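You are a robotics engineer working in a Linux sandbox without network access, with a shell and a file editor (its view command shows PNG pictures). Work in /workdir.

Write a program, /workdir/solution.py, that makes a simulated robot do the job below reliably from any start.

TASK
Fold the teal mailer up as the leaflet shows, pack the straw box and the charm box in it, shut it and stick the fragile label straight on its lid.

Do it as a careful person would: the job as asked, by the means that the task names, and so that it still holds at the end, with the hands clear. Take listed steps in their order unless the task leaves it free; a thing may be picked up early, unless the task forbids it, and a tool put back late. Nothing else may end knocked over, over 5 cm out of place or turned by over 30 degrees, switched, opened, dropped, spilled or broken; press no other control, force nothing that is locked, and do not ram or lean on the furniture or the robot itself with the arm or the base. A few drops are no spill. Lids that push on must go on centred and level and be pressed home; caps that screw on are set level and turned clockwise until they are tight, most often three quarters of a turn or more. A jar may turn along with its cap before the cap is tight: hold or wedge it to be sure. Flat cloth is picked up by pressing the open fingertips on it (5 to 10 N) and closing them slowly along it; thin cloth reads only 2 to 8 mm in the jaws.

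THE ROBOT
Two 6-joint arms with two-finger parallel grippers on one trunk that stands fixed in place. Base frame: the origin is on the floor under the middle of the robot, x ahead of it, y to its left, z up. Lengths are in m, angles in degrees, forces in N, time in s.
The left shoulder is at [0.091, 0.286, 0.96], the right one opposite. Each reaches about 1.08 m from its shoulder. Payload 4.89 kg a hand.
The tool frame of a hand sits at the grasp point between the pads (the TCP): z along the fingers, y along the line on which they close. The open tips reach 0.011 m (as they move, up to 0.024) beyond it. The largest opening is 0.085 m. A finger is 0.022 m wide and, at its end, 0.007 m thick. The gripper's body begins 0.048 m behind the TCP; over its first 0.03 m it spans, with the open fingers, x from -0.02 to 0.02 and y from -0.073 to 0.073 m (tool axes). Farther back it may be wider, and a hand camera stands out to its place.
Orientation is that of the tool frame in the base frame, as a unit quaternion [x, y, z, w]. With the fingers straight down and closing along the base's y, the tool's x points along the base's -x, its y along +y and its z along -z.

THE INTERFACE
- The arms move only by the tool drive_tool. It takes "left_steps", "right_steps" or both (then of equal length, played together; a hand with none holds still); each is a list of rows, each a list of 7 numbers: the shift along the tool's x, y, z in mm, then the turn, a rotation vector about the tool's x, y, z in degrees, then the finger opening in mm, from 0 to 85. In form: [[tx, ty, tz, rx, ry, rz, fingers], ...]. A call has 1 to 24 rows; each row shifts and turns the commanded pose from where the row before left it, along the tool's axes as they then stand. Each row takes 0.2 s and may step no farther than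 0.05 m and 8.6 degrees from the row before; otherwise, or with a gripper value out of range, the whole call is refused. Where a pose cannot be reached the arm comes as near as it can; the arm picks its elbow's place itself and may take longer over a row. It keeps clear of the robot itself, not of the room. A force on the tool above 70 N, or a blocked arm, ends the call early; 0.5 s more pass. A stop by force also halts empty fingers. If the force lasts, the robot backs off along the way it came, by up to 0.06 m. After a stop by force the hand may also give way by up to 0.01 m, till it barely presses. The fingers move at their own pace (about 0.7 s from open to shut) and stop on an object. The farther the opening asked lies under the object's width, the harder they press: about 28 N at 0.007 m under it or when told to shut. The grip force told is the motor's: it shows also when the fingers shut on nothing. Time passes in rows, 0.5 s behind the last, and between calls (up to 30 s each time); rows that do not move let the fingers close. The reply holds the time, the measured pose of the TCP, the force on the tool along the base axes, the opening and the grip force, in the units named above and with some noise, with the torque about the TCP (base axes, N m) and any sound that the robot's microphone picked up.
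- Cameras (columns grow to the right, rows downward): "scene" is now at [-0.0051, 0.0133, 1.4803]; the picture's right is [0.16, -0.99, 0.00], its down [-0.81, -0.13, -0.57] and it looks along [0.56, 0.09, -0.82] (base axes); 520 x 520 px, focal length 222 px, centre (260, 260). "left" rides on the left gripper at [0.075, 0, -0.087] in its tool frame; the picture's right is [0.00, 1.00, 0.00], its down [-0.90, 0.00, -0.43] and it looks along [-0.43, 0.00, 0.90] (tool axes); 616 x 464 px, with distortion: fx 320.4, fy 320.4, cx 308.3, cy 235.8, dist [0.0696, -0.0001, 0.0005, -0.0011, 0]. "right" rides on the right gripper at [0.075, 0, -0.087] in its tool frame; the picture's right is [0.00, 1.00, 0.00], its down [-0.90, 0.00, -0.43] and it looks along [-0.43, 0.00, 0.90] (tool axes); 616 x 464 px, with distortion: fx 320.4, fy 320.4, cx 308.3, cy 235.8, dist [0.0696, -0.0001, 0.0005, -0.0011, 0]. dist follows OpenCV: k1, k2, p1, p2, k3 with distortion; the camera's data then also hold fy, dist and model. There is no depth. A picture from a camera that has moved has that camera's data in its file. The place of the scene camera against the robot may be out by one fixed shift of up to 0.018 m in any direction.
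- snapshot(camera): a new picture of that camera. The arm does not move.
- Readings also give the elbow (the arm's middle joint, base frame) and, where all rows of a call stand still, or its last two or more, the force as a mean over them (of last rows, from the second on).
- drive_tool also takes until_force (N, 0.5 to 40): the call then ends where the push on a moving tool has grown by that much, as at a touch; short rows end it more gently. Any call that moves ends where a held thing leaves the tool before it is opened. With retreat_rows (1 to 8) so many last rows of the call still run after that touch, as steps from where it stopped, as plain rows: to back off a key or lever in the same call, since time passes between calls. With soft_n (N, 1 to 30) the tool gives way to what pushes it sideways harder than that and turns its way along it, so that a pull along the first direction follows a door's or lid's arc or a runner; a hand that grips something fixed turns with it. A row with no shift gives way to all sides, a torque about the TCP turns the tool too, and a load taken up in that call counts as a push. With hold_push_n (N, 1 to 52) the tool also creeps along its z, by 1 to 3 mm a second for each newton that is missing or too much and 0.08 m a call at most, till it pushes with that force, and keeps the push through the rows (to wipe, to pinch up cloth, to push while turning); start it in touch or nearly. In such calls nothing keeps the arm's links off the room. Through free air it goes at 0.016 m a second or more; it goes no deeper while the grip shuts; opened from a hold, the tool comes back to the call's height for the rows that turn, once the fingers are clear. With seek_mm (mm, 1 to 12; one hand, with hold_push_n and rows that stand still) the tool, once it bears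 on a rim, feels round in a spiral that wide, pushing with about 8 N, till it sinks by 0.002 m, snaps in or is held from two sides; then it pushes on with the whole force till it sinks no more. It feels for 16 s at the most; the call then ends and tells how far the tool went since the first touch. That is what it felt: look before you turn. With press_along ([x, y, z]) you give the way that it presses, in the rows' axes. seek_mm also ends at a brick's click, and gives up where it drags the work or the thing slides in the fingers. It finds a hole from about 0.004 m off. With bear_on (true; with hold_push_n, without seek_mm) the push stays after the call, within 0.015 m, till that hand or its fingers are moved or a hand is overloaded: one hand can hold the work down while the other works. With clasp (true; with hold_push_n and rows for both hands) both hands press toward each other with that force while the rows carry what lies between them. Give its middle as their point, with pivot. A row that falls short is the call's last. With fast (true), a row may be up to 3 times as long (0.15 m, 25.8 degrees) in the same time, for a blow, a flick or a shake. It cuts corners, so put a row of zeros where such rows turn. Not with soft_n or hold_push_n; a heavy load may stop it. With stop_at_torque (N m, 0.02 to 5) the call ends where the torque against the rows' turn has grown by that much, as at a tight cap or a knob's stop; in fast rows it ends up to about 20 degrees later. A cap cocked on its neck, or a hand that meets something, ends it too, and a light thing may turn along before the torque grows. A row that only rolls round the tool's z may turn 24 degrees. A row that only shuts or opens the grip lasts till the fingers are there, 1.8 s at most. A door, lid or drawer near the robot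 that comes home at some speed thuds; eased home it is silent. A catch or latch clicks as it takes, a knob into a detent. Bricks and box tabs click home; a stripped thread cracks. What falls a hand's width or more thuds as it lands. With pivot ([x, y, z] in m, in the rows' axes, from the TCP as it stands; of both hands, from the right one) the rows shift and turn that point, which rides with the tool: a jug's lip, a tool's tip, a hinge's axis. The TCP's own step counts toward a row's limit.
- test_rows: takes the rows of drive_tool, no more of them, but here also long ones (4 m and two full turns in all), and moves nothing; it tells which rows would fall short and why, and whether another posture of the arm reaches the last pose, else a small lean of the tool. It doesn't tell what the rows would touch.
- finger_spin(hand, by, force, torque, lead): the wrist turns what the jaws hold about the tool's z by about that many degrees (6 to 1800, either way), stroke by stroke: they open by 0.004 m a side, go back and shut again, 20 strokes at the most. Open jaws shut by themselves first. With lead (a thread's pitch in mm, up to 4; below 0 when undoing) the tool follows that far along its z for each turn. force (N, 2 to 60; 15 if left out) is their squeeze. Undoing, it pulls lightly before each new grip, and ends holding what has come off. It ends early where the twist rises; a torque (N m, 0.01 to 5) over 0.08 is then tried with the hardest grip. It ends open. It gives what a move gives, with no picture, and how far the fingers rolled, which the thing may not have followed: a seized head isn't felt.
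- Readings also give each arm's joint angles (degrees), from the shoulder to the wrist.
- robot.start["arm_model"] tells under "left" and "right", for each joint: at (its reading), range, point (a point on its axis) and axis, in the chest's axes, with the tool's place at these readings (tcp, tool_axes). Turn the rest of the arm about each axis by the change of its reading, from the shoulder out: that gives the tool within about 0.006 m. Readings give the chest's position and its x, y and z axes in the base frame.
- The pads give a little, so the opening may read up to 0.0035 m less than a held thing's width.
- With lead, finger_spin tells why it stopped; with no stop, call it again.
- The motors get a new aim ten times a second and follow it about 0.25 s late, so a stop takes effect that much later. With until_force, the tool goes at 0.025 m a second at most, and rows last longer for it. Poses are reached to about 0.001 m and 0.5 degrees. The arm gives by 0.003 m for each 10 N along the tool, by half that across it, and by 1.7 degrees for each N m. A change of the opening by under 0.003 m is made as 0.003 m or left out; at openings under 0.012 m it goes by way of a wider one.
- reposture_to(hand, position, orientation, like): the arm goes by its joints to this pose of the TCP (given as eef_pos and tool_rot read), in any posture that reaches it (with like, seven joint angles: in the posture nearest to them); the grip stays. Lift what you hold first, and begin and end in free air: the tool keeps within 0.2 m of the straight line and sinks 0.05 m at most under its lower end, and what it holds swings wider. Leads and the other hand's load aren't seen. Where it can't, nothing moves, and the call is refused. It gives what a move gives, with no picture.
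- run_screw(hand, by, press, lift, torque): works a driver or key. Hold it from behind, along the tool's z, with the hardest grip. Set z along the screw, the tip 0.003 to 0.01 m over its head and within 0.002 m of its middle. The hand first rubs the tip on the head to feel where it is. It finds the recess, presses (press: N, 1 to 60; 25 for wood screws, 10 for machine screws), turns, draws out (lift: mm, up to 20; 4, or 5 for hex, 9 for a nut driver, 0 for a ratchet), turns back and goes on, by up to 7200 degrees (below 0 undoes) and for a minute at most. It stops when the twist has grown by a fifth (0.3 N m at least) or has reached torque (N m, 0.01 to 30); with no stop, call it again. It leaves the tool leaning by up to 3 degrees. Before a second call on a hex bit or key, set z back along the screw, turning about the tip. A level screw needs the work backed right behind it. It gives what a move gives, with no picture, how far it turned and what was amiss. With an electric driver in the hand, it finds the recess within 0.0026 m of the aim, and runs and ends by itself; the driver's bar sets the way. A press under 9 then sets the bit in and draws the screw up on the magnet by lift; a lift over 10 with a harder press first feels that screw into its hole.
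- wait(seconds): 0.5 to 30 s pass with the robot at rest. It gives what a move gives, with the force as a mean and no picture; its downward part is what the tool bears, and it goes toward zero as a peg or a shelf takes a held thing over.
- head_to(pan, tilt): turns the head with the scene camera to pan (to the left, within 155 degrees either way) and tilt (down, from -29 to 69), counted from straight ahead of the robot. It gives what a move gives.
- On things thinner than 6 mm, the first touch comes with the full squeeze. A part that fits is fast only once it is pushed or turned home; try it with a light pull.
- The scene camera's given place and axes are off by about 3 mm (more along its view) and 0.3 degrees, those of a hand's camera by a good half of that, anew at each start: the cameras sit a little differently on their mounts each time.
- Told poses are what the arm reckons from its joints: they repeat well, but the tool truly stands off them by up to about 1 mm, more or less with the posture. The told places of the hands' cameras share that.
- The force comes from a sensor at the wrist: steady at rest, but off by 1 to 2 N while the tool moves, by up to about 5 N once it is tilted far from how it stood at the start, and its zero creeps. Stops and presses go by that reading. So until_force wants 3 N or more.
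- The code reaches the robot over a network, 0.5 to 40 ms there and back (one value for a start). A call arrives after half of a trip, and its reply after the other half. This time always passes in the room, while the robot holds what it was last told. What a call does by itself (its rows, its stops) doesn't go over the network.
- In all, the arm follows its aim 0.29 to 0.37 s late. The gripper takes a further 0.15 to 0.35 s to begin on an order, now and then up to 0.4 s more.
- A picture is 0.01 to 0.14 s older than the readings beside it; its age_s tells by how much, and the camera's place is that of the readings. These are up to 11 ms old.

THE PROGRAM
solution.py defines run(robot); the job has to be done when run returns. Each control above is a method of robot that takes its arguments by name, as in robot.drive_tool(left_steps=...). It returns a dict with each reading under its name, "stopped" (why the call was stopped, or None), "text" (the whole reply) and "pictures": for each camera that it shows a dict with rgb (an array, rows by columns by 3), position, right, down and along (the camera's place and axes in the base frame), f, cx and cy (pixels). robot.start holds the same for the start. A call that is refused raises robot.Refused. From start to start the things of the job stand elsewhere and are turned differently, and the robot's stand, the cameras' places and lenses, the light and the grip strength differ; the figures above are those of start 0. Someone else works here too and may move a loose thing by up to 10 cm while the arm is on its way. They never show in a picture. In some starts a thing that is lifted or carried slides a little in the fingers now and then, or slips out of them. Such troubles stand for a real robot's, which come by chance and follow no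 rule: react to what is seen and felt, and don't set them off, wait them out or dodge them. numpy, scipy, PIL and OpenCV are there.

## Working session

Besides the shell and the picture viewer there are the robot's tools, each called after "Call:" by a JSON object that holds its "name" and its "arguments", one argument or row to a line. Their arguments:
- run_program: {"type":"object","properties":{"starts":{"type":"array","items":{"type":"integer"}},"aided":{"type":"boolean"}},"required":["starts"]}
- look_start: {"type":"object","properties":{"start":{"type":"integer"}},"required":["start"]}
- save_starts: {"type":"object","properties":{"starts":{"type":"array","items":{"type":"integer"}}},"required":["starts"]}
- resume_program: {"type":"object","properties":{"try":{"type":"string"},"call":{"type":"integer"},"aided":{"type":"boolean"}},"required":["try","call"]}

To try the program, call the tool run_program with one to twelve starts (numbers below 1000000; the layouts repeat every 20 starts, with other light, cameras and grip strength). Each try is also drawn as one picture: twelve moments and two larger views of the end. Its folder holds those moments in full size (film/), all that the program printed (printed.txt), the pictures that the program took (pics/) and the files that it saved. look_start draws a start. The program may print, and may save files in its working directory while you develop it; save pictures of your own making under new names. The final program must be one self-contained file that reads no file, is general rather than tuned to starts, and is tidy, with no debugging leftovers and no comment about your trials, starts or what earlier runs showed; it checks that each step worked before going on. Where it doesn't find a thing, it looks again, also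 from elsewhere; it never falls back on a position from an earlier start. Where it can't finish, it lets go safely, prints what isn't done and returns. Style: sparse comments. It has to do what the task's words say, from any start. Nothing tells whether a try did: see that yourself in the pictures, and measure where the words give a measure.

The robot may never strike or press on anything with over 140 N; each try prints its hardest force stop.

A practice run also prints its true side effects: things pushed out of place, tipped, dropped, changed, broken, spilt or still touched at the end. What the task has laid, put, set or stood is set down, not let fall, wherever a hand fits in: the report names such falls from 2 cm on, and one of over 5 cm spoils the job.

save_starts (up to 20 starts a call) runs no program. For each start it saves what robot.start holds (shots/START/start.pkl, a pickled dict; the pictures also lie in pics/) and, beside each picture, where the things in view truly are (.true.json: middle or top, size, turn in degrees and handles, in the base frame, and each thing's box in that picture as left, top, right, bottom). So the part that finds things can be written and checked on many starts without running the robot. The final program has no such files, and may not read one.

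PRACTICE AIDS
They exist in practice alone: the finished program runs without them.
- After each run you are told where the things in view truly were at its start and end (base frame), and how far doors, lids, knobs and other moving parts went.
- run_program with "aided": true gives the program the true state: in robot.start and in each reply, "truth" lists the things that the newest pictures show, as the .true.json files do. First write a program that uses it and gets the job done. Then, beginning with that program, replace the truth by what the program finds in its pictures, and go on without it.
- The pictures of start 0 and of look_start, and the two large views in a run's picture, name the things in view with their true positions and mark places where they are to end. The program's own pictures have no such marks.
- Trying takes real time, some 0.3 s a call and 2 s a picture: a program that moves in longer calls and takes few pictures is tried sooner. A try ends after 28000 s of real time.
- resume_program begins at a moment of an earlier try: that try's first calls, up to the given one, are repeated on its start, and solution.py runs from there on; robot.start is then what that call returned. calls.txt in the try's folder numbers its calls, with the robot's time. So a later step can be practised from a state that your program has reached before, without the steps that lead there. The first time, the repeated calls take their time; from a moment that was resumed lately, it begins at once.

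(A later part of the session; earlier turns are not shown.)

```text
truly, at the start (base frame, m): teal mailer middle [0.705, -0.139, 0.741], turned -112.0 degrees; straw box middle [0.66, 0.268, 0.749], turned -96.0 degrees; teal mailer inside top [0.709, -0.14, 0.743], turned -112.0 degrees; charm box middle [0.789, 0.21, 0.75], turned -66.0 degrees; fragile label middle [0.694, -0.461, 0.815], turned -101.0 degrees; teal mailer right front ear middle [0.564, -0.227, 0.741], turned to -0.0 degrees (shut 90.0, open 0.0); teal mailer right wall top middle [0.639, -0.302, 0.741], turned to 0.0 degrees (shut 90.0, open 0.0); teal mailer right outer wall middle [0.652, -0.269, 0.741], turned to 0.0 degrees (shut 90.0, open 0.0); teal mailer right inner wall middle [0.625, -0.335, 0.741], turned to 0.0 degrees (shut 90.0, open 0.0); teal mailer front wall middle [0.614, -0.101, 0.741], turned to 0.0 degrees (shut 90.0, open 0.0); teal mailer right back ear middle [0.745, -0.3, 0.741], turned to 0.0 degrees (shut 90.0, open 0.0); teal mailer left front ear middle [0.666, 0.023, 0.741], turned to -0.0 degrees (shut 90.0, open 0.0); label feeder middle [0.732, -0.468, 0.777], turned -101.0 degrees; teal mailer left inner wall middle [0.785, 0.058, 0.741], turned to 0.0 degrees (shut 90.0, open 0.0); teal mailer back wall middle [0.797, -0.176, 0.741], turned to -0.0 degrees (shut 90.0, open 0.0); teal mailer left wall top middle [0.772, 0.025, 0.741], turned to 0.0 degrees (shut 90.0, open 0.0)
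truly, at the end (base frame, m): fragile label middle [0.624, -0.118, 0.806], turned -92.0 degrees; teal mailer right wall top middle [0.623, -0.204, 0.806], turned to 92.8 degrees (shut 90.0, open 0.0); teal mailer left wall top middle [0.627, 0.007, 0.806], turned to 92.6 degrees (shut 90.0, open 0.0); teal mailer right outer wall middle [0.622, -0.207, 0.774], turned to 89.6 degrees (shut 90.0, open 0.0); teal mailer right lid wing middle [0.623, -0.194, 0.78], turned to 93.3 degrees (shut 90.0, open 0.0); teal mailer left outer wall middle [0.627, 0.01, 0.774], turned to 89.6 degrees (shut 90.0, open 0.0); teal mailer right inner wall middle [0.623, -0.2, 0.774], turned to 86.6 degrees (shut 90.0, open 0.0); teal mailer left lid wing middle [0.627, -0.003, 0.78], turned to 94.2 degrees (shut 90.0, open 0.0); teal mailer left inner wall middle [0.626, 0.003, 0.774], turned to 86.7 degrees (shut 90.0, open 0.0); teal mailer lid middle [0.625, -0.099, 0.804], turned to 91.5 degrees (shut 90.0, open 0.0); teal mailer front wall middle [0.558, -0.097, 0.774], turned to 89.4 degrees (shut 90.0, open 0.0); teal mailer tuck flap middle [0.561, -0.097, 0.773], turned to 88.1 degrees (shut 90.0, open 0.0); label feeder middle [0.732, -0.468, 0.777], turned -101.0 degrees; teal mailer back wall middle [0.691, -0.1, 0.774], turned to 90.6 degrees (shut 90.0, open 0.0)
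truly, parts that move: teal mailer right front ear turns from 90 (shut) to 0 (open) degrees: -0 at the start, -7.9 to 164.7 on the way, 89.6 at the end; teal mailer right wall top turns from 90 (shut) to 0 (open) degrees: 0 at the start, -0.3 to 98.8 on the way, 92.8 at the end; teal mailer right outer wall turns from 90 (shut) to 0 (open) degrees: 0 at the start, -0.1 to 90.5 on the way, 89.6 at the end; teal mailer right inner wall turns from 90 (shut) to 0 (open) degrees: 0 at the start, 0 to 110.2 on the way, 86.6 at the end; teal mailer front wall turns from 90 (shut) to 0 (open) degrees: 0 at the start, 0 to 138.7 on the way, 89.4 at the end; teal mailer right back ear turns from 90 (shut) to 0 (open) degrees: 0 at the start, -60.6 to 165.5 on the way, 89.6 at the end; teal mailer left front ear turns from 90 (shut) to 0 (open) degrees: -0 at the start, -7.9 to 162.4 on the way, 89.6 at the end; teal mailer left inner wall turns from 90 (shut) to 0 (open) degrees: 0 at the start, 0 to 109.2 on the way, 86.7 at the end

start 155: the program ran to its end; ended at 662 s after 331 calls; force stops 0; side effects: none; picture: runs/102_start155/film.png
truly, at the start (base frame, m): teal mailer middle [0.664, -0.01, 0.741], turned -97.0 degrees; straw box middle [0.663, 0.371, 0.749], turned -106.0 degrees; teal mailer inside top [0.668, -0.01, 0.743], turned -97.0 degrees; charm box middle [0.761, 0.339, 0.75], turned -115.0 degrees; fragile label middle [0.707, -0.349, 0.815], turned -88.0 degrees; label feeder middle [0.745, -0.348, 0.777], turned -88.0 degrees; teal mailer right inner wall middle [0.639, -0.22, 0.741], turned to 0.0 degrees (shut 90.0, open 0.0); teal mailer right wall top middle [0.643, -0.185, 0.741], turned to 0.0 degrees (shut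 90.0, open 0.0); teal mailer right back ear middle [0.745, -0.155, 0.741], turned to 0.0 degrees (shut 90.0, open 0.0); teal mailer right outer wall middle [0.647, -0.15, 0.741], turned to 0.0 degrees (shut 90.0, open 0.0); teal mailer right lid wing middle [0.846, -0.154, 0.741], turned to 0.0 degrees (shut 90.0, open 0.0); teal mailer right front ear middle [0.551, -0.132, 0.741], turned to -0.0 degrees (shut 90.0, open 0.0); teal mailer left inner wall middle [0.69, 0.201, 0.741], turned to 0.0 degrees (shut 90.0, open 0.0); teal mailer back wall middle [0.763, -0.021, 0.741], turned to -0.0 degrees (shut 90.0, open 0.0); teal mailer left wall top middle [0.685, 0.166, 0.741], turned to 0.0 degrees (shut 90.0, open 0.0); teal mailer lid middle [0.859, -0.033, 0.741], turned to 0.0 degrees (shut 90.0, open 0.0)
truly, at the end (base frame, m): fragile label middle [0.616, 0.002, 0.806], turned -91.0 degrees; teal mailer right wall top middle [0.614, -0.085, 0.806], turned to 93.1 degrees (shut 90.0, open 0.0); teal mailer left wall top middle [0.619, 0.126, 0.806], turned to 91.0 degrees (shut 90.0, open 0.0); teal mailer right outer wall middle [0.614, -0.088, 0.774], turned to 89.6 degrees (shut 90.0, open 0.0); teal mailer left outer wall middle [0.619, 0.129, 0.774], turned to 89.6 degrees (shut 90.0, open 0.0); teal mailer right lid wing middle [0.615, -0.075, 0.78], turned to 94.0 degrees (shut 90.0, open 0.0); teal mailer right inner wall middle [0.614, -0.081, 0.774], turned to 86.2 degrees (shut 90.0, open 0.0); teal mailer left lid wing middle [0.62, 0.116, 0.78], turned to 93.8 degrees (shut 90.0, open 0.0); teal mailer left inner wall middle [0.619, 0.122, 0.774], turned to 88.4 degrees (shut 90.0, open 0.0); teal mailer lid middle [0.618, 0.021, 0.804],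 turned to 91.5 degrees (shut 90.0, open 0.0); teal mailer front wall middle [0.55, 0.022, 0.774], turned to 89.6 degrees (shut 90.0, open 0.0); teal mailer tuck flap middle [0.553, 0.022, 0.773], turned to 88.1 degrees (shut 90.0, open 0.0); teal mailer back wall middle [0.683, 0.019, 0.774], turned to 90.6 degrees (shut 90.0, open 0.0); label feeder middle [0.745, -0.348, 0.777], turned -88.0 degrees
truly, parts that move: teal mailer right inner wall turns from 90 (shut) to 0 (open) degrees: 0 at the start, 0 to 114.9 on the way, 86.2 at the end; teal mailer right wall top turns from 90 (shut) to 0 (open) degrees: 0 at the start, -0.3 to 98.9 on the way, 93.1 at the end; teal mailer right back ear turns from 90 (shut) to 0 (open) degrees: 0 at the start, -61.9 to 166.4 on the way, 89.6 at the end; teal mailer right outer wall turns from 90 (shut) to 0 (open) degrees: 0 at the start, -0.1 to 90.5 on the way, 89.6 at the end; teal mailer right lid wing turns from 90 (shut) to 0 (open) degrees: 0 at the start, 0 to 160.7 on the way, 94 at the end; teal mailer right front ear turns from 90 (shut) to 0 (open) degrees: -0 at the start, -10.1 to 163.6 on the way, 89.6 at the end; teal mailer left inner wall turns from 90 (shut) to 0 (open) degrees: 0 at the start, 0 to 110.6 on the way, 88.4 at the end; teal mailer back wall turns from 90 (shut) to 0 (open) degrees: -0 at the start, -0 to 157.4 on the way, 90.6 at the end

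start 156: the program ran to its end; ended at 702 s after 350 calls; force stops 0; side effects: none; picture: runs/102_start156/film.png
truly, at the start (base frame, m): teal mailer middle [0.697, -0.058, 0.741], turned -110.0 degrees; straw box middle [0.688, 0.284, 0.749], turned -93.0 degrees; teal mailer inside top [0.7, -0.059, 0.743], turned -110.0 degrees; charm box middle [0.76, 0.261, 0.75], turned -96.0 degrees; fragile label middle [0.714, -0.431, 0.815], turned -93.0 degrees; teal mailer left front ear middle [0.651, 0.102, 0.741], turned to -0.0 degrees (shut 90.0, open 0.0); teal mailer left inner wall middle [0.769, 0.142, 0.741], turned to 0.0 degrees (shut 90.0, open 0.0); teal mailer left wall top middle [0.757, 0.108, 0.741], turned to 0.0 degrees (shut 90.0, open 0.0); teal mailer left outer wall middle [0.744, 0.075, 0.741], turned to 0.0 degrees (shut 90.0, open 0.0); teal mailer right inner wall middle [0.624, -0.257, 0.741], turned to 0.0 degrees (shut 90.0, open 0.0); teal mailer right wall top middle [0.636, -0.224, 0.741], turned to 0.0 degrees (shut 90.0, open 0.0); teal mailer right front ear middle [0.559, -0.151, 0.741], turned to -0.0 degrees (shut 90.0, open 0.0); teal mailer right outer wall middle [0.649, -0.19, 0.741], turned to 0.0 degrees (shut 90.0, open 0.0); teal mailer front wall middle [0.604, -0.024, 0.741], turned to 0.0 degrees (shut 90.0, open 0.0); teal mailer right back ear middle [0.743, -0.218, 0.741], turned to 0.0 degrees (shut 90.0, open 0.0); teal mailer left back ear middle [0.834, 0.036, 0.741], turned to 0.0 degrees (shut 90.0, open 0.0)
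truly, at the end (base frame, m): fragile label middle [0.611, -0.079, 0.806], turned -90.0 degrees; teal mailer right wall top middle [0.612, -0.166, 0.806], turned to 93.7 degrees (shut 90.0, open 0.0); teal mailer left wall top middle [0.61, 0.044, 0.806], turned to 92.4 degrees (shut 90.0, open 0.0); teal mailer right outer wall middle [0.612, -0.17, 0.774], turned to 89.6 degrees (shut 90.0, open 0.0); teal mailer left outer wall middle [0.609, 0.047, 0.774], turned to 89.6 degrees (shut 90.0, open 0.0); teal mailer right lid wing middle [0.612, -0.156, 0.78], turned to 95.1 degrees (shut 90.0, open 0.0); teal mailer left lid wing middle [0.61, 0.034, 0.78], turned to 94.3 degrees (shut 90.0, open 0.0); teal mailer right inner wall middle [0.612, -0.163, 0.774], turned to 85.7 degrees (shut 90.0, open 0.0); teal mailer left inner wall middle [0.61, 0.04, 0.774], turned to 87.0 degrees (shut 90.0, open 0.0); teal mailer lid middle [0.612, -0.061, 0.804], turned to 91.5 degrees (shut 90.0, open 0.0); teal mailer front wall middle [0.544, -0.062, 0.774], turned to 89.4 degrees (shut 90.0, open 0.0); teal mailer tuck flap middle [0.547, -0.062, 0.773], turned to 88.1 degrees (shut 90.0, open 0.0); teal mailer back wall middle [0.677, -0.061, 0.774], turned to 90.6 degrees (shut 90.0, open 0.0); label feeder middle [0.752, -0.433, 0.777], turned -93.0 degrees
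truly, parts that move: teal mailer left front ear turns from 90 (shut) to 0 (open) degrees: -0 at the start, -7.1 to 163.7 on the way, 89.6 at the end; teal mailer left inner wall turns from 90 (shut) to 0 (open) degrees: 0 at the start, -0.1 to 110.9 on the way, 87 at the end; teal mailer left wall top turns from 90 (shut) to 0 (open) degrees: 0 at the start, 0 to 98.3 on the way, 92.4 at the end; teal mailer left outer wall turns from 90 (shut) to 0 (open) degrees: 0 at the start, -0.1 to 90.6 on the way, 89.6 at the end; teal mailer right inner wall turns from 90 (shut) to 0 (open) degrees: 0 at the start, 0 to 110.5 on the way, 85.7 at the end; teal mailer right wall top turns from 90 (shut) to 0 (open) degrees: 0 at the start, -0.3 to 98.2 on the way, 93.7 at the end; teal mailer right front ear turns from 90 (shut) to 0 (open) degrees: -0 at the start, -7.1 to 165.6 on the way, 89.6 at the end; teal mailer right outer wall turns from 90 (shut) to 0 (open) degrees: 0 at the start, -0.1 to 90.6 on the way, 89.6 at the end

start 157: the program ran to its end; ended at 703 s after 346 calls; force stops 0; side effects: none; picture: runs/102_start157/film.png
truly, at the start (base frame, m): teal mailer middle [0.769, -0.003, 0.741], turned -23.0 degrees; straw box middle [0.727, 0.433, 0.749], turned -87.0 degrees; teal mailer inside top [0.771, 0.0, 0.743], turned -23.0 degrees; charm box middle [0.849, 0.391, 0.75], turned -115.0 degrees; fragile label middle [0.756, -0.328, 0.815], turned -83.0 degrees; teal mailer left front ear middle [0.607, -0.04, 0.741], turned to -0.0 degrees (shut 90.0, open 0.0); teal mailer front wall middle [0.73, -0.094, 0.741], turned to 0.0 degrees (shut 90.0, open 0.0); teal mailer left wall top middle [0.607, 0.067, 0.741],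 turned to 0.0 degrees (shut 90.0, open 0.0); teal mailer left outer wall middle [0.64, 0.052, 0.741], turned to -0.0 degrees (shut 90.0, open 0.0); teal mailer left inner wall middle [0.574, 0.08, 0.741], turned to -0.0 degrees (shut 90.0, open 0.0); teal mailer left lid wing middle [0.736, 0.226, 0.741], turned to 0.0 degrees (shut 90.0, open 0.0); teal mailer left back ear middle [0.684, 0.14, 0.741], turned to 0.0 degrees (shut 90.0, open 0.0); teal mailer tuck flap middle [0.884, 0.264, 0.741], turned to -0.0 degrees (shut 90.0, open 0.0); label feeder middle [0.793, -0.324, 0.777], turned -83.0 degrees; teal mailer right front ear middle [0.855, -0.146, 0.741], turned to -0.0 degrees (shut 90.0, open 0.0); teal t-shirt middle [0.953, 0.589, 0.772], its own corners (two of the hem, then the upper outer ends) [[0.874, 0.585, 0.741], [0.946, 0.593, 0.741], [1.002, 0.491, 0.741], [0.898, 0.666, 0.741]], the middle of its top edge [1.037, 0.566, 0.745], 20% lying open
truly, at the end (base frame, m): fragile label middle [0.669, 0.035, 0.806], turned -86.0 degrees; teal mailer right wall top middle [0.675, -0.053, 0.807], turned to 89.4 degrees (shut 90.0, open 0.0); teal mailer left wall top middle [0.661, 0.157, 0.806], turned to 90.7 degrees (shut 90.0, open 0.0); teal mailer right outer wall middle [0.676, -0.056, 0.774], turned to 89.6 degrees (shut 90.0, open 0.0); teal mailer left outer wall middle [0.66, 0.161, 0.774], turned to 89.6 degrees (shut 90.0, open 0.0); teal mailer right lid wing middle [0.675, -0.043, 0.78], turned to 94.0 degrees (shut 90.0, open 0.0); teal mailer right inner wall middle [0.675, -0.049, 0.775], turned to 90.0 degrees (shut 90.0, open 0.0); teal mailer left lid wing middle [0.662, 0.147, 0.78], turned to 94.3 degrees (shut 90.0, open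 0.0); teal mailer left inner wall middle [0.661, 0.154, 0.774], turned to 88.7 degrees (shut 90.0, open 0.0); teal mailer lid middle [0.669, 0.052, 0.804], turned to 91.5 degrees (shut 90.0, open 0.0); teal mailer front wall middle [0.601, 0.048, 0.774], turned to 89.4 degrees (shut 90.0, open 0.0); teal mailer tuck flap middle [0.605, 0.048, 0.773], turned to 88.1 degrees (shut 90.0, open 0.0); label feeder middle [0.793, -0.324, 0.777], turned -83.0 degrees; teal mailer back wall middle [0.734, 0.057, 0.774], turned to 90.6 degrees (shut 90.0, open 0.0)
truly, parts that move: teal mailer left front ear turns from 90 (shut) to 0 (open) degrees: -0 at the start, -9.4 to 165.1 on the way, 89.6 at the end; teal mailer front wall turns from 90 (shut) to 0 (open) degrees: 0 at the start, 0 to 139.4 on the way, 89.4 at the end; teal mailer left wall top turns from 90 (shut) to 0 (open) degrees: 0 at the start, 0 to 94.9 on the way, 90.7 at the end; teal mailer left outer wall turns from 90 (shut) to 0 (open) degrees: -0 at the start, -0.2 to 90.8 on the way, 89.6 at the end; teal mailer left inner wall turns from 90 (shut) to 0 (open) degrees: -0 at the start, -0 to 110.5 on the way, 88.7 at the end; teal mailer left lid wing turns from 90 (shut) to 0 (open) degrees: 0 at the start, 0 to 160.2 on the way, 94.3 at the end; teal mailer left back ear turns from 90 (shut) to 0 (open) degrees: 0 at the start, -56 to 166.7 on the way, 89.6 at the end; teal mailer tuck flap turns from 90 (shut) to 0 (open) degrees: -0 at the start, -0 to 113.3 on the way, 88.1 at the end
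```

Call:
{"name": "run_program", "arguments": {
  "starts": [158,159,160,161,162,163,164,165]
}}

```text
start 158: the program ran to its end; ended at 679 s after 334 calls; force stops 0; side effects: none; picture: runs/103_start158/film.png
truly, at the start (base frame, m): teal mailer middle [0.67, -0.127, 0.741], turned -109.0 degrees; straw box middle [0.665, 0.253, 0.749], turned -73.0 degrees; teal mailer inside top [0.673, -0.128, 0.743], turned -109.0 degrees; charm box middle [0.771, 0.263, 0.75], turned -84.0 degrees; fragile label middle [0.726, -0.495, 0.815], turned -64.0 degrees; teal mailer right inner wall middle [0.6, -0.327, 0.741], turned to 0.0 degrees (shut 90.0, open 0.0); teal mailer right wall top middle [0.612, -0.294, 0.741], turned to 0.0 degrees (shut 90.0, open 0.0); teal mailer right front ear middle [0.533, -0.223, 0.741], turned to -0.0 degrees (shut 90.0, open 0.0); teal mailer right outer wall middle [0.624, -0.26, 0.741], turned to 0.0 degrees (shut 90.0, open 0.0); teal mailer right back ear middle [0.718, -0.286, 0.741], turned to 0.0 degrees (shut 90.0, open 0.0); teal mailer left inner wall middle [0.739, 0.074, 0.741], turned to 0.0 degrees (shut 90.0, open 0.0); teal mailer left front ear middle [0.621, 0.033, 0.741], turned to -0.0 degrees (shut 90.0, open 0.0); teal mailer left wall top middle [0.727, 0.04, 0.741], turned to 0.0 degrees (shut 90.0, open 0.0); label feeder middle [0.76, -0.478, 0.777], turned -64.0 degrees; teal mailer front wall middle [0.576, -0.095, 0.741], turned to 0.0 degrees (shut 90.0, open 0.0); teal mailer left outer wall middle [0.716, 0.006, 0.741], turned to 0.0 degrees (shut 90.0, open 0.0)
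truly, at the end (base frame, m): fragile label middle [0.625, -0.11, 0.806], turned -91.0 degrees; teal mailer right wall top middle [0.623, -0.195, 0.806], turned to 92.9 degrees (shut 90.0, open 0.0); teal mailer left wall top middle [0.629, 0.015, 0.806], turned to 90.9 degrees (shut 90.0, open 0.0); teal mailer right outer wall middle [0.623, -0.199, 0.774], turned to 89.6 degrees (shut 90.0, open 0.0); teal mailer left outer wall middle [0.629, 0.018, 0.774], turned to 89.6 degrees (shut 90.0, open 0.0); teal mailer right lid wing middle [0.624, -0.186, 0.78], turned to 94.0 degrees (shut 90.0, open 0.0); teal mailer left lid wing middle [0.629, 0.005, 0.78], turned to 93.2 degrees (shut 90.0, open 0.0); teal mailer right inner wall middle [0.623, -0.192, 0.774], turned to 86.4 degrees (shut 90.0, open 0.0); teal mailer left inner wall middle [0.629, 0.011, 0.774], turned to 88.4 degrees (shut 90.0, open 0.0); teal mailer lid middle [0.627, -0.09, 0.804], turned to 91.5 degrees (shut 90.0, open 0.0); teal mailer front wall middle [0.559, -0.089, 0.774], turned to 89.6 degrees (shut 90.0, open 0.0); teal mailer tuck flap middle [0.563, -0.089, 0.773], turned to 88.1 degrees (shut 90.0, open 0.0); teal mailer back wall middle [0.692, -0.092, 0.774], turned to 90.6 degrees (shut 90.0, open 0.0); label feeder middle [0.76, -0.478, 0.777], turned -64.0 degrees
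truly, parts that move: teal mailer right inner wall turns from 90 (shut) to 0 (open) degrees: 0 at the start, 0 to 107.3 on the way, 86.4 at the end; teal mailer right wall top turns from 90 (shut) to 0 (open) degrees: 0 at the start, -0.3 to 98.7 on the way, 92.9 at the end; teal mailer right front ear turns from 90 (shut) to 0 (open) degrees: -0 at the start, -9.3 to 163.3 on the way, 89.6 at the end; teal mailer right outer wall turns from 90 (shut) to 0 (open) degrees: 0 at the start, -0.1 to 90.5 on the way, 89.6 at the end; teal mailer right back ear turns from 90 (shut) to 0 (open) degrees: 0 at the start, -56.9 to 164.7 on the way, 89.6 at the end; teal mailer left inner wall turns from 90 (shut) to 0 (open) degrees: 0 at the start, 0 to 111 on the way, 88.4 at the end; teal mailer left front ear turns from 90 (shut) to 0 (open) degrees: -0 at the start, -9.3 to 164 on the way, 89.6 at the end; teal mailer left wall top turns from 90 (shut) to 0 (open) degrees: 0 at the start, 0 to 94.5 on the way, 90.9 at the end

start 159: the program ran to its end; ended at 661 s after 333 calls; force stops 0; side effects: none; picture: runs/103_start159/film.png
truly, at the start (base frame, m): teal mailer middle [0.719, -0.037, 0.741], turned -127.0 degrees; straw box middle [0.637, 0.347, 0.749], turned -74.0 degrees; teal mailer inside top [0.723, -0.039, 0.743], turned -127.0 degrees; charm box middle [0.744, 0.37, 0.75], turned -95.0 degrees; fragile label middle [0.692, -0.36, 0.815], turned -106.0 degrees; teal mailer right inner wall middle [0.591, -0.205, 0.741], turned to 0.0 degrees (shut 90.0, open 0.0); teal mailer right wall top middle [0.612, -0.177, 0.741], turned to 0.0 degrees (shut 90.0, open 0.0); teal mailer right front ear middle [0.56, -0.085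, 0.741], turned to -0.0 degrees (shut 90.0, open 0.0); teal mailer right outer wall middle [0.634, -0.149, 0.741], turned to 0.0 degrees (shut 90.0, open 0.0); teal mailer left front ear middle [0.724, 0.13, 0.741], turned to -0.0 degrees (shut 90.0, open 0.0); teal mailer right back ear middle [0.715, -0.203, 0.741], turned to 0.0 degrees (shut 90.0, open 0.0); label feeder middle [0.728, -0.37, 0.777], turned -106.0 degrees; teal mailer front wall middle [0.641, 0.023, 0.741], turned to 0.0 degrees (shut 90.0, open 0.0); teal t-shirt middle [0.853, 0.539, 0.772], its own corners (two of the hem, then the upper outer ends) [[0.774, 0.535, 0.741], [0.846, 0.543, 0.741], [0.902, 0.441, 0.741], [0.798, 0.616, 0.741]], the middle of its top edge [0.937, 0.516, 0.745], 20% lying open; teal mailer right lid wing middle [0.803, -0.253, 0.741], turned to 0.0 degrees (shut 90.0, open 0.0); teal mailer back wall middle [0.798, -0.097, 0.741], turned to -0.0 degrees (shut 90.0, open 0.0)
truly, at the end (base frame, m): fragile label middle [0.571, -0.008, 0.806], turned -95.0 degrees; teal mailer right wall top middle [0.566, -0.094, 0.806], turned to 93.3 degrees (shut 90.0, open 0.0); teal mailer left wall top middle [0.58, 0.116, 0.806], turned to 92.2 degrees (shut 90.0, open 0.0); teal mailer right outer wall middle [0.566, -0.097, 0.774], turned to 89.6 degrees (shut 90.0, open 0.0); teal mailer left outer wall middle [0.58, 0.12, 0.774], turned to 89.6 degrees (shut 90.0, open 0.0); teal mailer right lid wing middle [0.568, -0.084, 0.78], turned to 94.0 degrees (shut 90.0, open 0.0); teal mailer left lid wing middle [0.58, 0.107, 0.78], turned to 93.6 degrees (shut 90.0, open 0.0); teal mailer right inner wall middle [0.567, -0.09, 0.774], turned to 86.1 degrees (shut 90.0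, open 0.0); teal mailer left inner wall middle [0.58, 0.113, 0.774], turned to 87.2 degrees (shut 90.0, open 0.0); teal mailer lid middle [0.574, 0.011, 0.804], turned to 91.5 degrees (shut 90.0, open 0.0); teal mailer front wall middle [0.507, 0.016, 0.774], turned to 89.4 degrees (shut 90.0, open 0.0); teal mailer tuck flap middle [0.51, 0.016, 0.773], turned to 88.1 degrees (shut 90.0, open 0.0); teal mailer back wall middle [0.639, 0.007, 0.774], turned to 90.6 degrees (shut 90.0, open 0.0); label feeder middle [0.728, -0.37, 0.777], turned -106.0 degrees
truly, parts that move: teal mailer right inner wall turns from 90 (shut) to 0 (open) degrees: 0 at the start, 0 to 109.9 on the way, 86.1 at the end; teal mailer right wall top turns from 90 (shut) to 0 (open) degrees: 0 at the start, -0.3 to 98.9 on the way, 93.3 at the end; teal mailer right front ear turns from 90 (shut) to 0 (open) degrees: -0 at the start, -9.6 to 166.7 on the way, 89.6 at the end; teal mailer right outer wall turns from 90 (shut) to 0 (open) degrees: 0 at the start, -0.1 to 90.6 on the way, 89.6 at the end; teal mailer left front ear turns from 90 (shut) to 0 (open) degrees: -0 at the start, -9.6 to 162.4 on the way, 89.6 at the end; teal mailer right back ear turns from 90 (shut) to 0 (open) degrees: 0 at the start, -59.4 to 167.1 on the way, 89.6 at the end; teal mailer front wall turns from 90 (shut) to 0 (open) degrees: 0 at the start, 0 to 139.6 on the way, 89.4 at the end; teal mailer right lid wing turns from 90 (shut) to 0 (open) degrees: 0 at the start, 0 to 160 on the way, 94 at the end

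start 160: the program ran to its end; ended at 705 s after 346 calls; force stops 0; side effects: none; picture: runs/103_start160/film.png
truly, at the start (base frame, m): teal mailer middle [0.733, 0.076, 0.741], turned -67.0 degrees; straw box middle [0.725, 0.464, 0.749], turned -110.0 degrees; teal mailer inside top [0.737, 0.077, 0.743], turned -67.0 degrees; charm box middle [0.823, 0.427, 0.75], turned -103.0 degrees; fragile label middle [0.782, -0.246, 0.815], turned -106.0 degrees; teal mailer right front ear middle [0.695, -0.087, 0.741], turned to -0.0 degrees (shut 90.0, open 0.0); teal mailer front wall middle [0.642, 0.037, 0.741], turned to 0.0 degrees (shut 90.0, open 0.0); teal mailer left inner wall middle [0.651, 0.271, 0.741], turned to 0.0 degrees (shut 90.0, open 0.0); teal mailer left wall top middle [0.665, 0.239, 0.741], turned to 0.0 degrees (shut 90.0, open 0.0); teal mailer right outer wall middle [0.787, -0.055, 0.741], turned to 0.0 degrees (shut 90.0, open 0.0); teal mailer right wall top middle [0.801, -0.088, 0.741], turned to 0.0 degrees (shut 90.0, open 0.0); teal mailer right inner wall middle [0.815, -0.12, 0.741], turned to 0.0 degrees (shut 90.0, open 0.0); label feeder middle [0.819, -0.257, 0.777], turned -106.0 degrees; teal mailer left outer wall middle [0.679, 0.206, 0.741], turned to 0.0 degrees (shut 90.0, open 0.0); teal mailer left front ear middle [0.591, 0.162, 0.741], turned to -0.0 degrees (shut 90.0, open 0.0); teal mailer left back ear middle [0.771, 0.238, 0.741], turned to 0.0 degrees (shut 90.0, open 0.0)
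truly, at the end (base frame, m): fragile label middle [0.671, 0.108, 0.806], turned -88.0 degrees; teal mailer right wall top middle [0.673, 0.019, 0.806], turned to 91.3 degrees (shut 90.0, open 0.0); teal mailer left wall top middle [0.668, 0.23, 0.807], turned to 90.2 degrees (shut 90.0, open 0.0); teal mailer right outer wall middle [0.673, 0.016, 0.774], turned to 89.6 degrees (shut 90.0, open 0.0); teal mailer left outer wall middle [0.668, 0.233, 0.774], turned to 89.6 degrees (shut 90.0, open 0.0); teal mailer right lid wing middle [0.673, 0.029, 0.78], turned to 94.5 degrees (shut 90.0, open 0.0); teal mailer right inner wall middle [0.673, 0.023, 0.774], turned to 88.0 degrees (shut 90.0, open 0.0); teal mailer left lid wing middle [0.669, 0.22, 0.78], turned to 93.5 degrees (shut 90.0, open 0.0); teal mailer left inner wall middle [0.668, 0.226, 0.774], turned to 89.1 degrees (shut 90.0, open 0.0); teal mailer lid middle [0.672, 0.125, 0.804], turned to 91.5 degrees (shut 90.0, open 0.0); teal mailer front wall middle [0.604, 0.123, 0.774], turned to 89.7 degrees (shut 90.0, open 0.0); teal mailer tuck flap middle [0.607, 0.123, 0.773], turned to 88.1 degrees (shut 90.0, open 0.0); teal mailer back wall middle [0.737, 0.126, 0.774], turned to 90.5 degrees (shut 90.0, open 0.0); label feeder middle [0.819, -0.257, 0.777], turned -106.0 degrees
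truly, parts that move: teal mailer right front ear turns from 90 (shut) to 0 (open) degrees: -0 at the start, -8.4 to 163 on the way, 89.6 at the end; teal mailer front wall turns from 90 (shut) to 0 (open) degrees: 0 at the start, 0 to 139 on the way, 89.7 at the end; teal mailer left inner wall turns from 90 (shut) to 0 (open) degrees: 0 at the start, 0 to 110.1 on the way, 89.1 at the end; teal mailer left wall top turns from 90 (shut) to 0 (open) degrees: 0 at the start, 0 to 93.3 on the way, 90.2 at the end; teal mailer right outer wall turns from 90 (shut) to 0 (open) degrees: 0 at the start, -0.1 to 90.5 on the way, 89.6 at the end; teal mailer right wall top turns from 90 (shut) to 0 (open) degrees: 0 at the start, -0.2 to 97.7 on the way, 91.3 at the end; teal mailer right inner wall turns from 90 (shut) to 0 (open) degrees: 0 at the start, 0 to 111.3 on the way, 88 at the end; teal mailer left outer wall turns from 90 (shut) to 0 (open) degrees: 0 at the start, -0.1 to 90.6 on the way, 89.6 at the end

start 161: the program ran to its end; ended at 687 s after 346 calls; force stops 0; side effects: none; picture: runs/103_start161/film.png
truly, at the start (base frame, m): teal mailer middle [0.563, 0.028, 0.741], turned -76.0 degrees; straw box middle [0.581, 0.426, 0.749], turned -95.0 degrees; teal mailer inside top [0.566, 0.029, 0.743], turned -76.0 degrees; charm box middle [0.663, 0.394, 0.75], turned -95.0 degrees; fragile label middle [0.637, -0.301, 0.815], turned -88.0 degrees; teal mailer right outer wall middle [0.597, -0.108, 0.741], turned to 0.0 degrees (shut 90.0, open 0.0); teal mailer right front ear middle [0.501, -0.126, 0.741], turned to -0.0 degrees (shut 90.0, open 0.0); teal mailer right wall top middle [0.606, -0.143, 0.741], turned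 to 0.0 degrees (shut 90.0, open 0.0); teal mailer right inner wall middle [0.615, -0.177, 0.741], turned to 0.0 degrees (shut 90.0, open 0.0); teal mailer front wall middle [0.467, 0.004, 0.741], turned to 0.0 degrees (shut 90.0, open 0.0); teal mailer right back ear middle [0.69, -0.078, 0.741], turned to 0.0 degrees (shut 90.0, open 0.0); teal mailer left inner wall middle [0.51, 0.234, 0.741], turned to 0.0 degrees (shut 90.0, open 0.0); teal mailer left wall top middle [0.519, 0.2, 0.741], turned to 0.0 degrees (shut 90.0, open 0.0); teal mailer left back ear middle [0.624, 0.183, 0.741], turned to 0.0 degrees (shut 90.0, open 0.0); teal mailer back wall middle [0.659, 0.053, 0.741], turned to -0.0 degrees (shut 90.0, open 0.0); teal mailer left outer wall middle [0.528, 0.165, 0.741], turned to 0.0 degrees (shut 90.0, open 0.0)
truly, at the end (base frame, m): fragile label middle [0.521, 0.057, 0.806], turned -88.0 degrees; teal mailer left wall top middle [0.514, 0.18, 0.806], turned to 91.6 degrees (shut 90.0, open 0.0); teal mailer right wall top middle [0.524, -0.03, 0.806], turned to 93.4 degrees (shut 90.0, open 0.0); teal mailer left outer wall middle [0.514, 0.184, 0.774], turned to 89.6 degrees (shut 90.0, open 0.0); teal mailer right outer wall middle [0.524, -0.033, 0.774], turned to 89.6 degrees (shut 90.0, open 0.0); teal mailer left lid wing middle [0.515, 0.17, 0.78], turned to 94.4 degrees (shut 90.0, open 0.0); teal mailer left inner wall middle [0.514, 0.177, 0.774], turned to 87.8 degrees (shut 90.0, open 0.0); teal mailer right lid wing middle [0.524, -0.02, 0.78], turned to 93.7 degrees (shut 90.0, open 0.0); teal mailer right inner wall middle [0.524, -0.026, 0.774], turned to 86.0 degrees (shut 90.0, open 0.0); teal mailer lid middle [0.52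, 0.075, 0.804], turned to 91.5 degrees (shut 90.0, open 0.0); teal mailer front wall middle [0.453, 0.072, 0.774], turned to 89.6 degrees (shut 90.0, open 0.0); teal mailer tuck flap middle [0.456, 0.072, 0.773], turned to 88.1 degrees (shut 90.0, open 0.0); teal mailer back wall middle [0.585, 0.079, 0.774], turned to 90.6 degrees (shut 90.0, open 0.0); label feeder middle [0.674, -0.3, 0.777], turned -88.0 degrees
truly, parts that move: teal mailer right outer wall turns from 90 (shut) to 0 (open) degrees: 0 at the start, -0.1 to 90.5 on the way, 89.6 at the end; teal mailer right front ear turns from 90 (shut) to 0 (open) degrees: -0 at the start, -9.3 to 161.5 on the way, 89.6 at the end; teal mailer right wall top turns from 90 (shut) to 0 (open) degrees: 0 at the start, -0.3 to 98.7 on the way, 93.4 at the end; teal mailer right inner wall turns from 90 (shut) to 0 (open) degrees: 0 at the start, 0 to 110.4 on the way, 86 at the end; teal mailer front wall turns from 90 (shut) to 0 (open) degrees: 0 at the start, 0 to 139.4 on the way, 89.6 at the end; teal mailer right back ear turns from 90 (shut) to 0 (open) degrees: 0 at the start, -62.7 to 164.6 on the way, 89.6 at the end; teal mailer left inner wall turns from 90 (shut) to 0 (open) degrees: 0 at the start, -0.1 to 111.2 on the way, 87.8 at the end; teal mailer left wall top turns from 90 (shut) to 0 (open) degrees: 0 at the start, 0 to 94.3 on the way, 91.6 at the end

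start 162: the program ran to its end; ended at 671 s after 337 calls; force stops 0; side effects: none; picture: runs/103_start162/film.png
truly, at the start (base frame, m): teal mailer middle [0.711, 0.032, 0.741], turned -53.0 degrees; straw box middle [0.717, 0.426, 0.749], turned -75.0 degrees; teal mailer inside top [0.714, 0.035, 0.743], turned -53.0 degrees; charm box middle [0.816, 0.376, 0.75], turned -94.0 degrees; fragile label middle [0.786, -0.31, 0.815], turned -91.0 degrees; label feeder middle [0.824, -0.311, 0.777], turned -91.0 degrees; teal mailer right front ear middle [0.714, -0.134, 0.741], turned to -0.0 degrees (shut 90.0, open 0.0); teal mailer left lid wing middle [0.797, 0.248, 0.741], turned to 0.0 degrees (shut 90.0, open 0.0); teal mailer left back ear middle [0.709, 0.199, 0.741], turned to 0.0 degrees (shut 90.0, open 0.0); teal mailer right inner wall middle [0.838, -0.138, 0.741], turned to 0.0 degrees (shut 90.0, open 0.0); teal mailer right wall top middle [0.817, -0.109, 0.741], turned to 0.0 degrees (shut 90.0, open 0.0); teal mailer right outer wall middle [0.796, -0.081, 0.741], turned to 0.0 degrees (shut 90.0, open 0.0); teal mailer left inner wall middle [0.584, 0.202, 0.741], turned to 0.0 degrees (shut 90.0, open 0.0); teal mailer front wall middle [0.632, -0.027, 0.741], turned to 0.0 degrees (shut 90.0, open 0.0); teal mailer left wall top middle [0.605, 0.174, 0.741], turned to 0.0 degrees (shut 90.0, open 0.0); teal mailer left outer wall middle [0.627, 0.145, 0.741], turned to 0.0 degrees (shut 90.0, open 0.0)
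truly, at the end (base frame, m): fragile label middle [0.672, 0.047, 0.806], turned -88.0 degrees; teal mailer right wall top middle [0.674, -0.043, 0.806], turned to 93.2 degrees (shut 90.0, open 0.0); teal mailer left wall top middle [0.666, 0.168, 0.806], turned to 92.3 degrees (shut 90.0, open 0.0); teal mailer right outer wall middle [0.674, -0.046, 0.774], turned to 89.6 degrees (shut 90.0, open 0.0); teal mailer right lid wing middle [0.674, -0.033, 0.78], turned to 93.1 degrees (shut 90.0, open 0.0); teal mailer left outer wall middle [0.666, 0.171, 0.774], turned to 89.6 degrees (shut 90.0, open 0.0); teal mailer right inner wall middle [0.674, -0.039, 0.774], turned to 86.1 degrees (shut 90.0, open 0.0); teal mailer left lid wing middle [0.667, 0.158, 0.78], turned to 93.8 degrees (shut 90.0, open 0.0); teal mailer left inner wall middle [0.667, 0.164, 0.774], turned to 87.1 degrees (shut 90.0, open 0.0); teal mailer lid middle [0.671, 0.063, 0.804], turned to 91.5 degrees (shut 90.0, open 0.0); teal mailer front wall middle [0.604, 0.06, 0.774], turned to 89.8 degrees (shut 90.0, open 0.0); teal mailer tuck flap middle [0.607, 0.06, 0.773], turned to 88.1 degrees (shut 90.0, open 0.0); teal mailer back wall middle [0.736, 0.065, 0.774], turned to 90.6 degrees (shut 90.0, open 0.0); label feeder middle [0.824, -0.311, 0.777], turned -91.0 degrees
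truly, parts that move: teal mailer right front ear turns from 90 (shut) to 0 (open) degrees: -0 at the start, -8.6 to 163 on the way, 89.6 at the end; teal mailer left lid wing turns from 90 (shut) to 0 (open) degrees: 0 at the start, 0 to 159.4 on the way, 93.8 at the end; teal mailer left back ear turns from 90 (shut) to 0 (open) degrees: 0 at the start, -56 to 163.8 on the way, 89.6 at the end; teal mailer right inner wall turns from 90 (shut) to 0 (open) degrees: 0 at the start, 0 to 110.4 on the way, 86.1 at the end; teal mailer right wall top turns from 90 (shut) to 0 (open) degrees: 0 at the start, -0.3 to 98.2 on the way, 93.2 at the end; teal mailer right outer wall turns from 90 (shut) to 0 (open) degrees: 0 at the start, -0.1 to 90.5 on the way, 89.6 at the end; teal mailer left inner wall turns from 90 (shut) to 0 (open) degrees: 0 at the start, 0 to 110.8 on the way, 87.1 at the end; teal mailer front wall turns from 90 (shut) to 0 (open) degrees: 0 at the start, 0 to 139.1 on the way, 89.8 at the end

start 163: the program ran to its end; ended at 669 s after 331 calls; force stops 0; side effects: none; picture: runs/103_start163/film.png
truly, at the start (base frame, m): teal mailer middle [0.591, 0.001, 0.741], turned -119.0 degrees; straw box middle [0.566, 0.287, 0.749], turned -103.0 degrees; teal mailer inside top [0.594, -0.001, 0.743], turned -119.0 degrees; charm box middle [0.653, 0.298, 0.75], turned -100.0 degrees; fragile label middle [0.638, -0.398, 0.815], turned -97.0 degrees; teal mailer right back ear middle [0.612, -0.164, 0.741], turned to 0.0 degrees (shut 90.0, open 0.0); teal mailer left front ear middle [0.57, 0.166, 0.741], turned to -0.0 degrees (shut 90.0, open 0.0); teal mailer left inner wall middle [0.693, 0.187, 0.741],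 turned to 0.0 degrees (shut 90.0, open 0.0); teal mailer right lid wing middle [0.706, -0.2, 0.741], turned to 0.0 degrees (shut 90.0, open 0.0); teal mailer left wall top middle [0.676, 0.156, 0.741], turned to 0.0 degrees (shut 90.0, open 0.0); label feeder middle [0.676, -0.403, 0.777], turned -97.0 degrees; teal mailer right inner wall middle [0.489, -0.185, 0.741], turned to 0.0 degrees (shut 90.0, open 0.0); teal mailer right wall top middle [0.506, -0.154, 0.741], turned to 0.0 degrees (shut 90.0, open 0.0); teal mailer left outer wall middle [0.659, 0.125, 0.741], turned to 0.0 degrees (shut 90.0, open 0.0); teal mailer right outer wall middle [0.523, -0.123, 0.741], turned to 0.0 degrees (shut 90.0, open 0.0); teal mailer back wall middle [0.678, -0.047, 0.741], turned to -0.0 degrees (shut 90.0, open 0.0)
truly, at the end (base frame, m): fragile label middle [0.518, -0.068, 0.806], turned -89.0 degrees; teal mailer right wall top middle [0.519, -0.155, 0.806], turned to 93.3 degrees (shut 90.0, open 0.0); teal mailer left wall top middle [0.516, 0.056, 0.806], turned to 92.4 degrees (shut 90.0, open 0.0); teal mailer right outer wall middle [0.519, -0.158, 0.774], turned to 89.6 degrees (shut 90.0, open 0.0); teal mailer right lid wing middle [0.52, -0.145, 0.78], turned to 94.3 degrees (shut 90.0, open 0.0); teal mailer left outer wall middle [0.516, 0.059, 0.774], turned to 89.6 degrees (shut 90.0, open 0.0); teal mailer right inner wall middle [0.519, -0.151, 0.774], turned to 86.0 degrees (shut 90.0, open 0.0); teal mailer left lid wing middle [0.517, 0.046, 0.78], turned to 94.0 degrees (shut 90.0, open 0.0); teal mailer left inner wall middle [0.516, 0.052, 0.774], turned to 87.0 degrees (shut 90.0, open 0.0); teal mailer lid middle [0.519, -0.05, 0.804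], turned to 91.5 degrees (shut 90.0, open 0.0); teal mailer front wall middle [0.451, -0.051, 0.774], turned to 89.4 degrees (shut 90.0, open 0.0); teal mailer tuck flap middle [0.454, -0.051, 0.773], turned to 88.1 degrees (shut 90.0, open 0.0); teal mailer back wall middle [0.584, -0.048, 0.774], turned to 90.6 degrees (shut 90.0, open 0.0); label feeder middle [0.676, -0.403, 0.777], turned -97.0 degrees
truly, parts that move: teal mailer right back ear turns from 90 (shut) to 0 (open) degrees: 0 at the start, -59.7 to 166.2 on the way, 89.6 at the end; teal mailer left front ear turns from 90 (shut) to 0 (open) degrees: -0 at the start, -7 to 162.9 on the way, 89.6 at the end; teal mailer left inner wall turns from 90 (shut) to 0 (open) degrees: 0 at the start, 0 to 109.3 on the way, 87 at the end; teal mailer right lid wing turns from 90 (shut) to 0 (open) degrees: 0 at the start, 0 to 160.4 on the way, 94.3 at the end; teal mailer left wall top turns from 90 (shut) to 0 (open) degrees: 0 at the start, 0 to 98.1 on the way, 92.4 at the end; teal mailer right inner wall turns from 90 (shut) to 0 (open) degrees: 0 at the start, 0 to 109.4 on the way, 86 at the end; teal mailer right wall top turns from 90 (shut) to 0 (open) degrees: 0 at the start, -0.3 to 98.8 on the way, 93.3 at the end; teal mailer left outer wall turns from 90 (shut) to 0 (open) degrees: 0 at the start, 0 to 90.5 on the way, 89.6 at the end

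start 164: the program ran to its end; ended at 679 s after 340 calls; force stops 0; side effects: none; picture: runs/103_start164/film.png
truly, at the start (base frame, m): teal mailer middle [0.634, 0.023, 0.741], turned -63.0 degrees; straw box middle [0.635, 0.314, 0.749], turned -94.0 degrees; teal mailer inside top [0.637, 0.025, 0.743], turned -63.0 degrees; charm box middle [0.715, 0.318, 0.75], turned -95.0 degrees; fragile label middle [0.678, -0.409, 0.815], turned -104.0 degrees; teal mailer left inner wall middle [0.536, 0.211, 0.741], turned to 0.0 degrees (shut 90.0, open 0.0); teal mailer left wall top middle [0.552, 0.18, 0.741], turned to 0.0 degrees (shut 90.0, open 0.0); teal mailer left outer wall middle [0.569, 0.148, 0.741], turned to 0.0 degrees (shut 90.0, open 0.0); teal mailer left back ear middle [0.658, 0.188, 0.741], turned to 0.0 degrees (shut 90.0, open 0.0); teal mailer right front ear middle [0.609, -0.142, 0.741], turned to -0.0 degrees (shut 90.0, open 0.0); teal mailer front wall middle [0.546, -0.022, 0.741], turned to 0.0 degrees (shut 90.0, open 0.0); teal mailer left front ear middle [0.485, 0.098, 0.741], turned to -0.0 degrees (shut 90.0, open 0.0); teal mailer left lid wing middle [0.753, 0.222, 0.741], turned to 0.0 degrees (shut 90.0, open 0.0); teal mailer right outer wall middle [0.699, -0.102, 0.741], turned to 0.0 degrees (shut 90.0, open 0.0); teal mailer right wall top middle [0.715, -0.134, 0.741], turned to 0.0 degrees (shut 90.0, open 0.0); teal mailer right inner wall middle [0.731, -0.165, 0.741], turned to 0.0 degrees (shut 90.0, open 0.0)
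truly, at the end (base frame, m): fragile label middle [0.574, -0.068, 0.806], turned -87.0 degrees; teal mailer right wall top middle [0.58, -0.155, 0.806], turned to 93.4 degrees (shut 90.0, open 0.0); teal mailer left wall top middle [0.565, 0.055, 0.806], turned to 90.6 degrees (shut 90.0, open 0.0); teal mailer right outer wall middle [0.58, -0.158, 0.774], turned to 89.6 degrees (shut 90.0, open 0.0); teal mailer left outer wall middle [0.565, 0.058, 0.774], turned to 89.6 degrees (shut 90.0, open 0.0); teal mailer right lid wing middle [0.58, -0.145, 0.78], turned to 94.6 degrees (shut 90.0, open 0.0); teal mailer left lid wing middle [0.566, 0.045, 0.78], turned to 94.5 degrees (shut 90.0, open 0.0); teal mailer right inner wall middle [0.58, -0.151, 0.774], turned to 86.0 degrees (shut 90.0, open 0.0); teal mailer left inner wall middle [0.565, 0.051, 0.774], turned to 88.8 degrees (shut 90.0, open 0.0); teal mailer lid middle [0.573, -0.05, 0.804], turned to 91.5 degrees (shut 90.0, open 0.0); teal mailer front wall middle [0.506, -0.055, 0.774], turned to 89.4 degrees (shut 90.0, open 0.0); teal mailer tuck flap middle [0.509, -0.054, 0.773], turned to 88.1 degrees (shut 90.0, open 0.0); label feeder middle [0.715, -0.418, 0.777], turned -104.0 degrees; teal mailer back wall middle [0.638, -0.045, 0.774], turned to 90.6 degrees (shut 90.0, open 0.0)
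truly, parts that move: teal mailer left inner wall turns from 90 (shut) to 0 (open) degrees: 0 at the start, 0 to 110.8 on the way, 88.8 at the end; teal mailer left wall top turns from 90 (shut) to 0 (open) degrees: 0 at the start, 0 to 98.8 on the way, 90.6 at the end; teal mailer left outer wall turns from 90 (shut) to 0 (open) degrees: 0 at the start, -0.1 to 90.6 on the way, 89.6 at the end; teal mailer left back ear turns from 90 (shut) to 0 (open) degrees: 0 at the start, -57.3 to 167.2 on the way, 89.6 at the end; teal mailer right front ear turns from 90 (shut) to 0 (open) degrees: -0 at the start, -10.7 to 165.5 on the way, 89.6 at the end; teal mailer front wall turns from 90 (shut) to 0 (open) degrees: 0 at the start, 0 to 140.1 on the way, 89.4 at the end; teal mailer left front ear turns from 90 (shut) to 0 (open) degrees: -0 at the start, -10.7 to 163.5 on the way, 89.6 at the end; teal mailer left lid wing turns from 90 (shut) to 0 (open) degrees: 0 at the start, 0 to 160.6 on the way, 94.5 at the end

start 165: the program ran to its end; ended at 691 s after 337 calls; force stops 0; side effects: none; picture: runs/103_start165/film.png
truly, at the start (base frame, m): teal mailer middle [0.706, 0.031, 0.741], turned -64.0 degrees; straw box middle [0.68, 0.402, 0.749], turned -81.0 degrees; teal mailer inside top [0.71, 0.033, 0.743], turned -64.0 degrees; charm box middle [0.792, 0.376, 0.75], turned -118.0 degrees; fragile label middle [0.747, -0.333, 0.815], turned -86.0 degrees; teal mailer right front ear middle [0.677, -0.133, 0.741], turned to -0.0 degrees (shut 90.0, open 0.0); teal mailer right outer wall middle [0.768, -0.096, 0.741], turned to 0.0 degrees (shut 90.0, open 0.0); teal mailer right wall top middle [0.783, -0.128, 0.741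], turned to 0.0 degrees (shut 90.0, open 0.0); teal mailer right inner wall middle [0.799, -0.16, 0.741], turned to 0.0 degrees (shut 90.0, open 0.0); teal mailer front wall middle [0.617, -0.012, 0.741], turned to 0.0 degrees (shut 90.0, open 0.0); label feeder middle [0.785, -0.33, 0.777], turned -86.0 degrees; teal mailer right back ear middle [0.853, -0.047, 0.741], turned to 0.0 degrees (shut 90.0, open 0.0); teal mailer back wall middle [0.795, 0.075, 0.741], turned to -0.0 degrees (shut 90.0, open 0.0); teal mailer left inner wall middle [0.613, 0.222, 0.741], turned to 0.0 degrees (shut 90.0, open 0.0); teal mailer left front ear middle [0.559, 0.11, 0.741], turned to -0.0 degrees (shut 90.0, open 0.0); teal mailer left wall top middle [0.629, 0.19, 0.741], turned to 0.0 degrees (shut 90.0, open 0.0)
truly, at the end (base frame, m): fragile label middle [0.613, 0.02, 0.806], turned -88.0 degrees; teal mailer right wall top middle [0.617, -0.066, 0.806], turned to 93.4 degrees (shut 90.0, open 0.0); teal mailer left wall top middle [0.607, 0.144, 0.806], turned to 92.4 degrees (shut 90.0, open 0.0); teal mailer right outer wall middle [0.617, -0.069, 0.774], turned to 89.6 degrees (shut 90.0, open 0.0); teal mailer left outer wall middle [0.607, 0.148, 0.774], turned to 89.6 degrees (shut 90.0, open 0.0); teal mailer right lid wing middle [0.617, -0.055, 0.78], turned to 95.7 degrees (shut 90.0, open 0.0); teal mailer right inner wall middle [0.616, -0.062, 0.774], turned to 85.9 degrees (shut 90.0, open 0.0); teal mailer left lid wing middle [0.608, 0.135, 0.78], turned to 93.5 degrees (shut 90.0, open 0.0); teal mailer left inner wall middle [0.608, 0.141, 0.774], turned to 87.0 degrees (shut 90.0, open 0.0); teal mailer lid middle [0.613, 0.039, 0.804], turned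 to 91.5 degrees (shut 90.0, open 0.0); teal mailer front wall middle [0.545, 0.036, 0.774], turned to 89.6 degrees (shut 90.0, open 0.0); teal mailer tuck flap middle [0.548, 0.037, 0.773], turned to 88.1 degrees (shut 90.0, open 0.0); teal mailer back wall middle [0.678, 0.042, 0.774], turned to 90.6 degrees (shut 90.0, open 0.0); label feeder middle [0.785, -0.33, 0.777], turned -86.0 degrees
truly, parts that move: teal mailer right front ear turns from 90 (shut) to 0 (open) degrees: -0 at the start, -10.1 to 162.5 on the way, 89.6 at the end; teal mailer right outer wall turns from 90 (shut) to 0 (open) degrees: 0 at the start, -0.1 to 90.5 on the way, 89.6 at the end; teal mailer right wall top turns from 90 (shut) to 0 (open) degrees: 0 at the start, -0.3 to 98.7 on the way, 93.4 at the end; teal mailer right inner wall turns from 90 (shut) to 0 (open) degrees: 0 at the start, 0 to 110.5 on the way, 85.9 at the end; teal mailer front wall turns from 90 (shut) to 0 (open) degrees: 0 at the start, 0 to 139.8 on the way, 89.6 at the end; teal mailer right back ear turns from 90 (shut) to 0 (open) degrees: 0 at the start, -60.5 to 166.3 on the way, 89.6 at the end; teal mailer back wall turns from 90 (shut) to 0 (open) degrees: -0 at the start, -0 to 157 on the way, 90.6 at the end; teal mailer left inner wall turns from 90 (shut) to 0 (open) degrees: 0 at the start, 0 to 110.8 on the way, 87 at the end
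```

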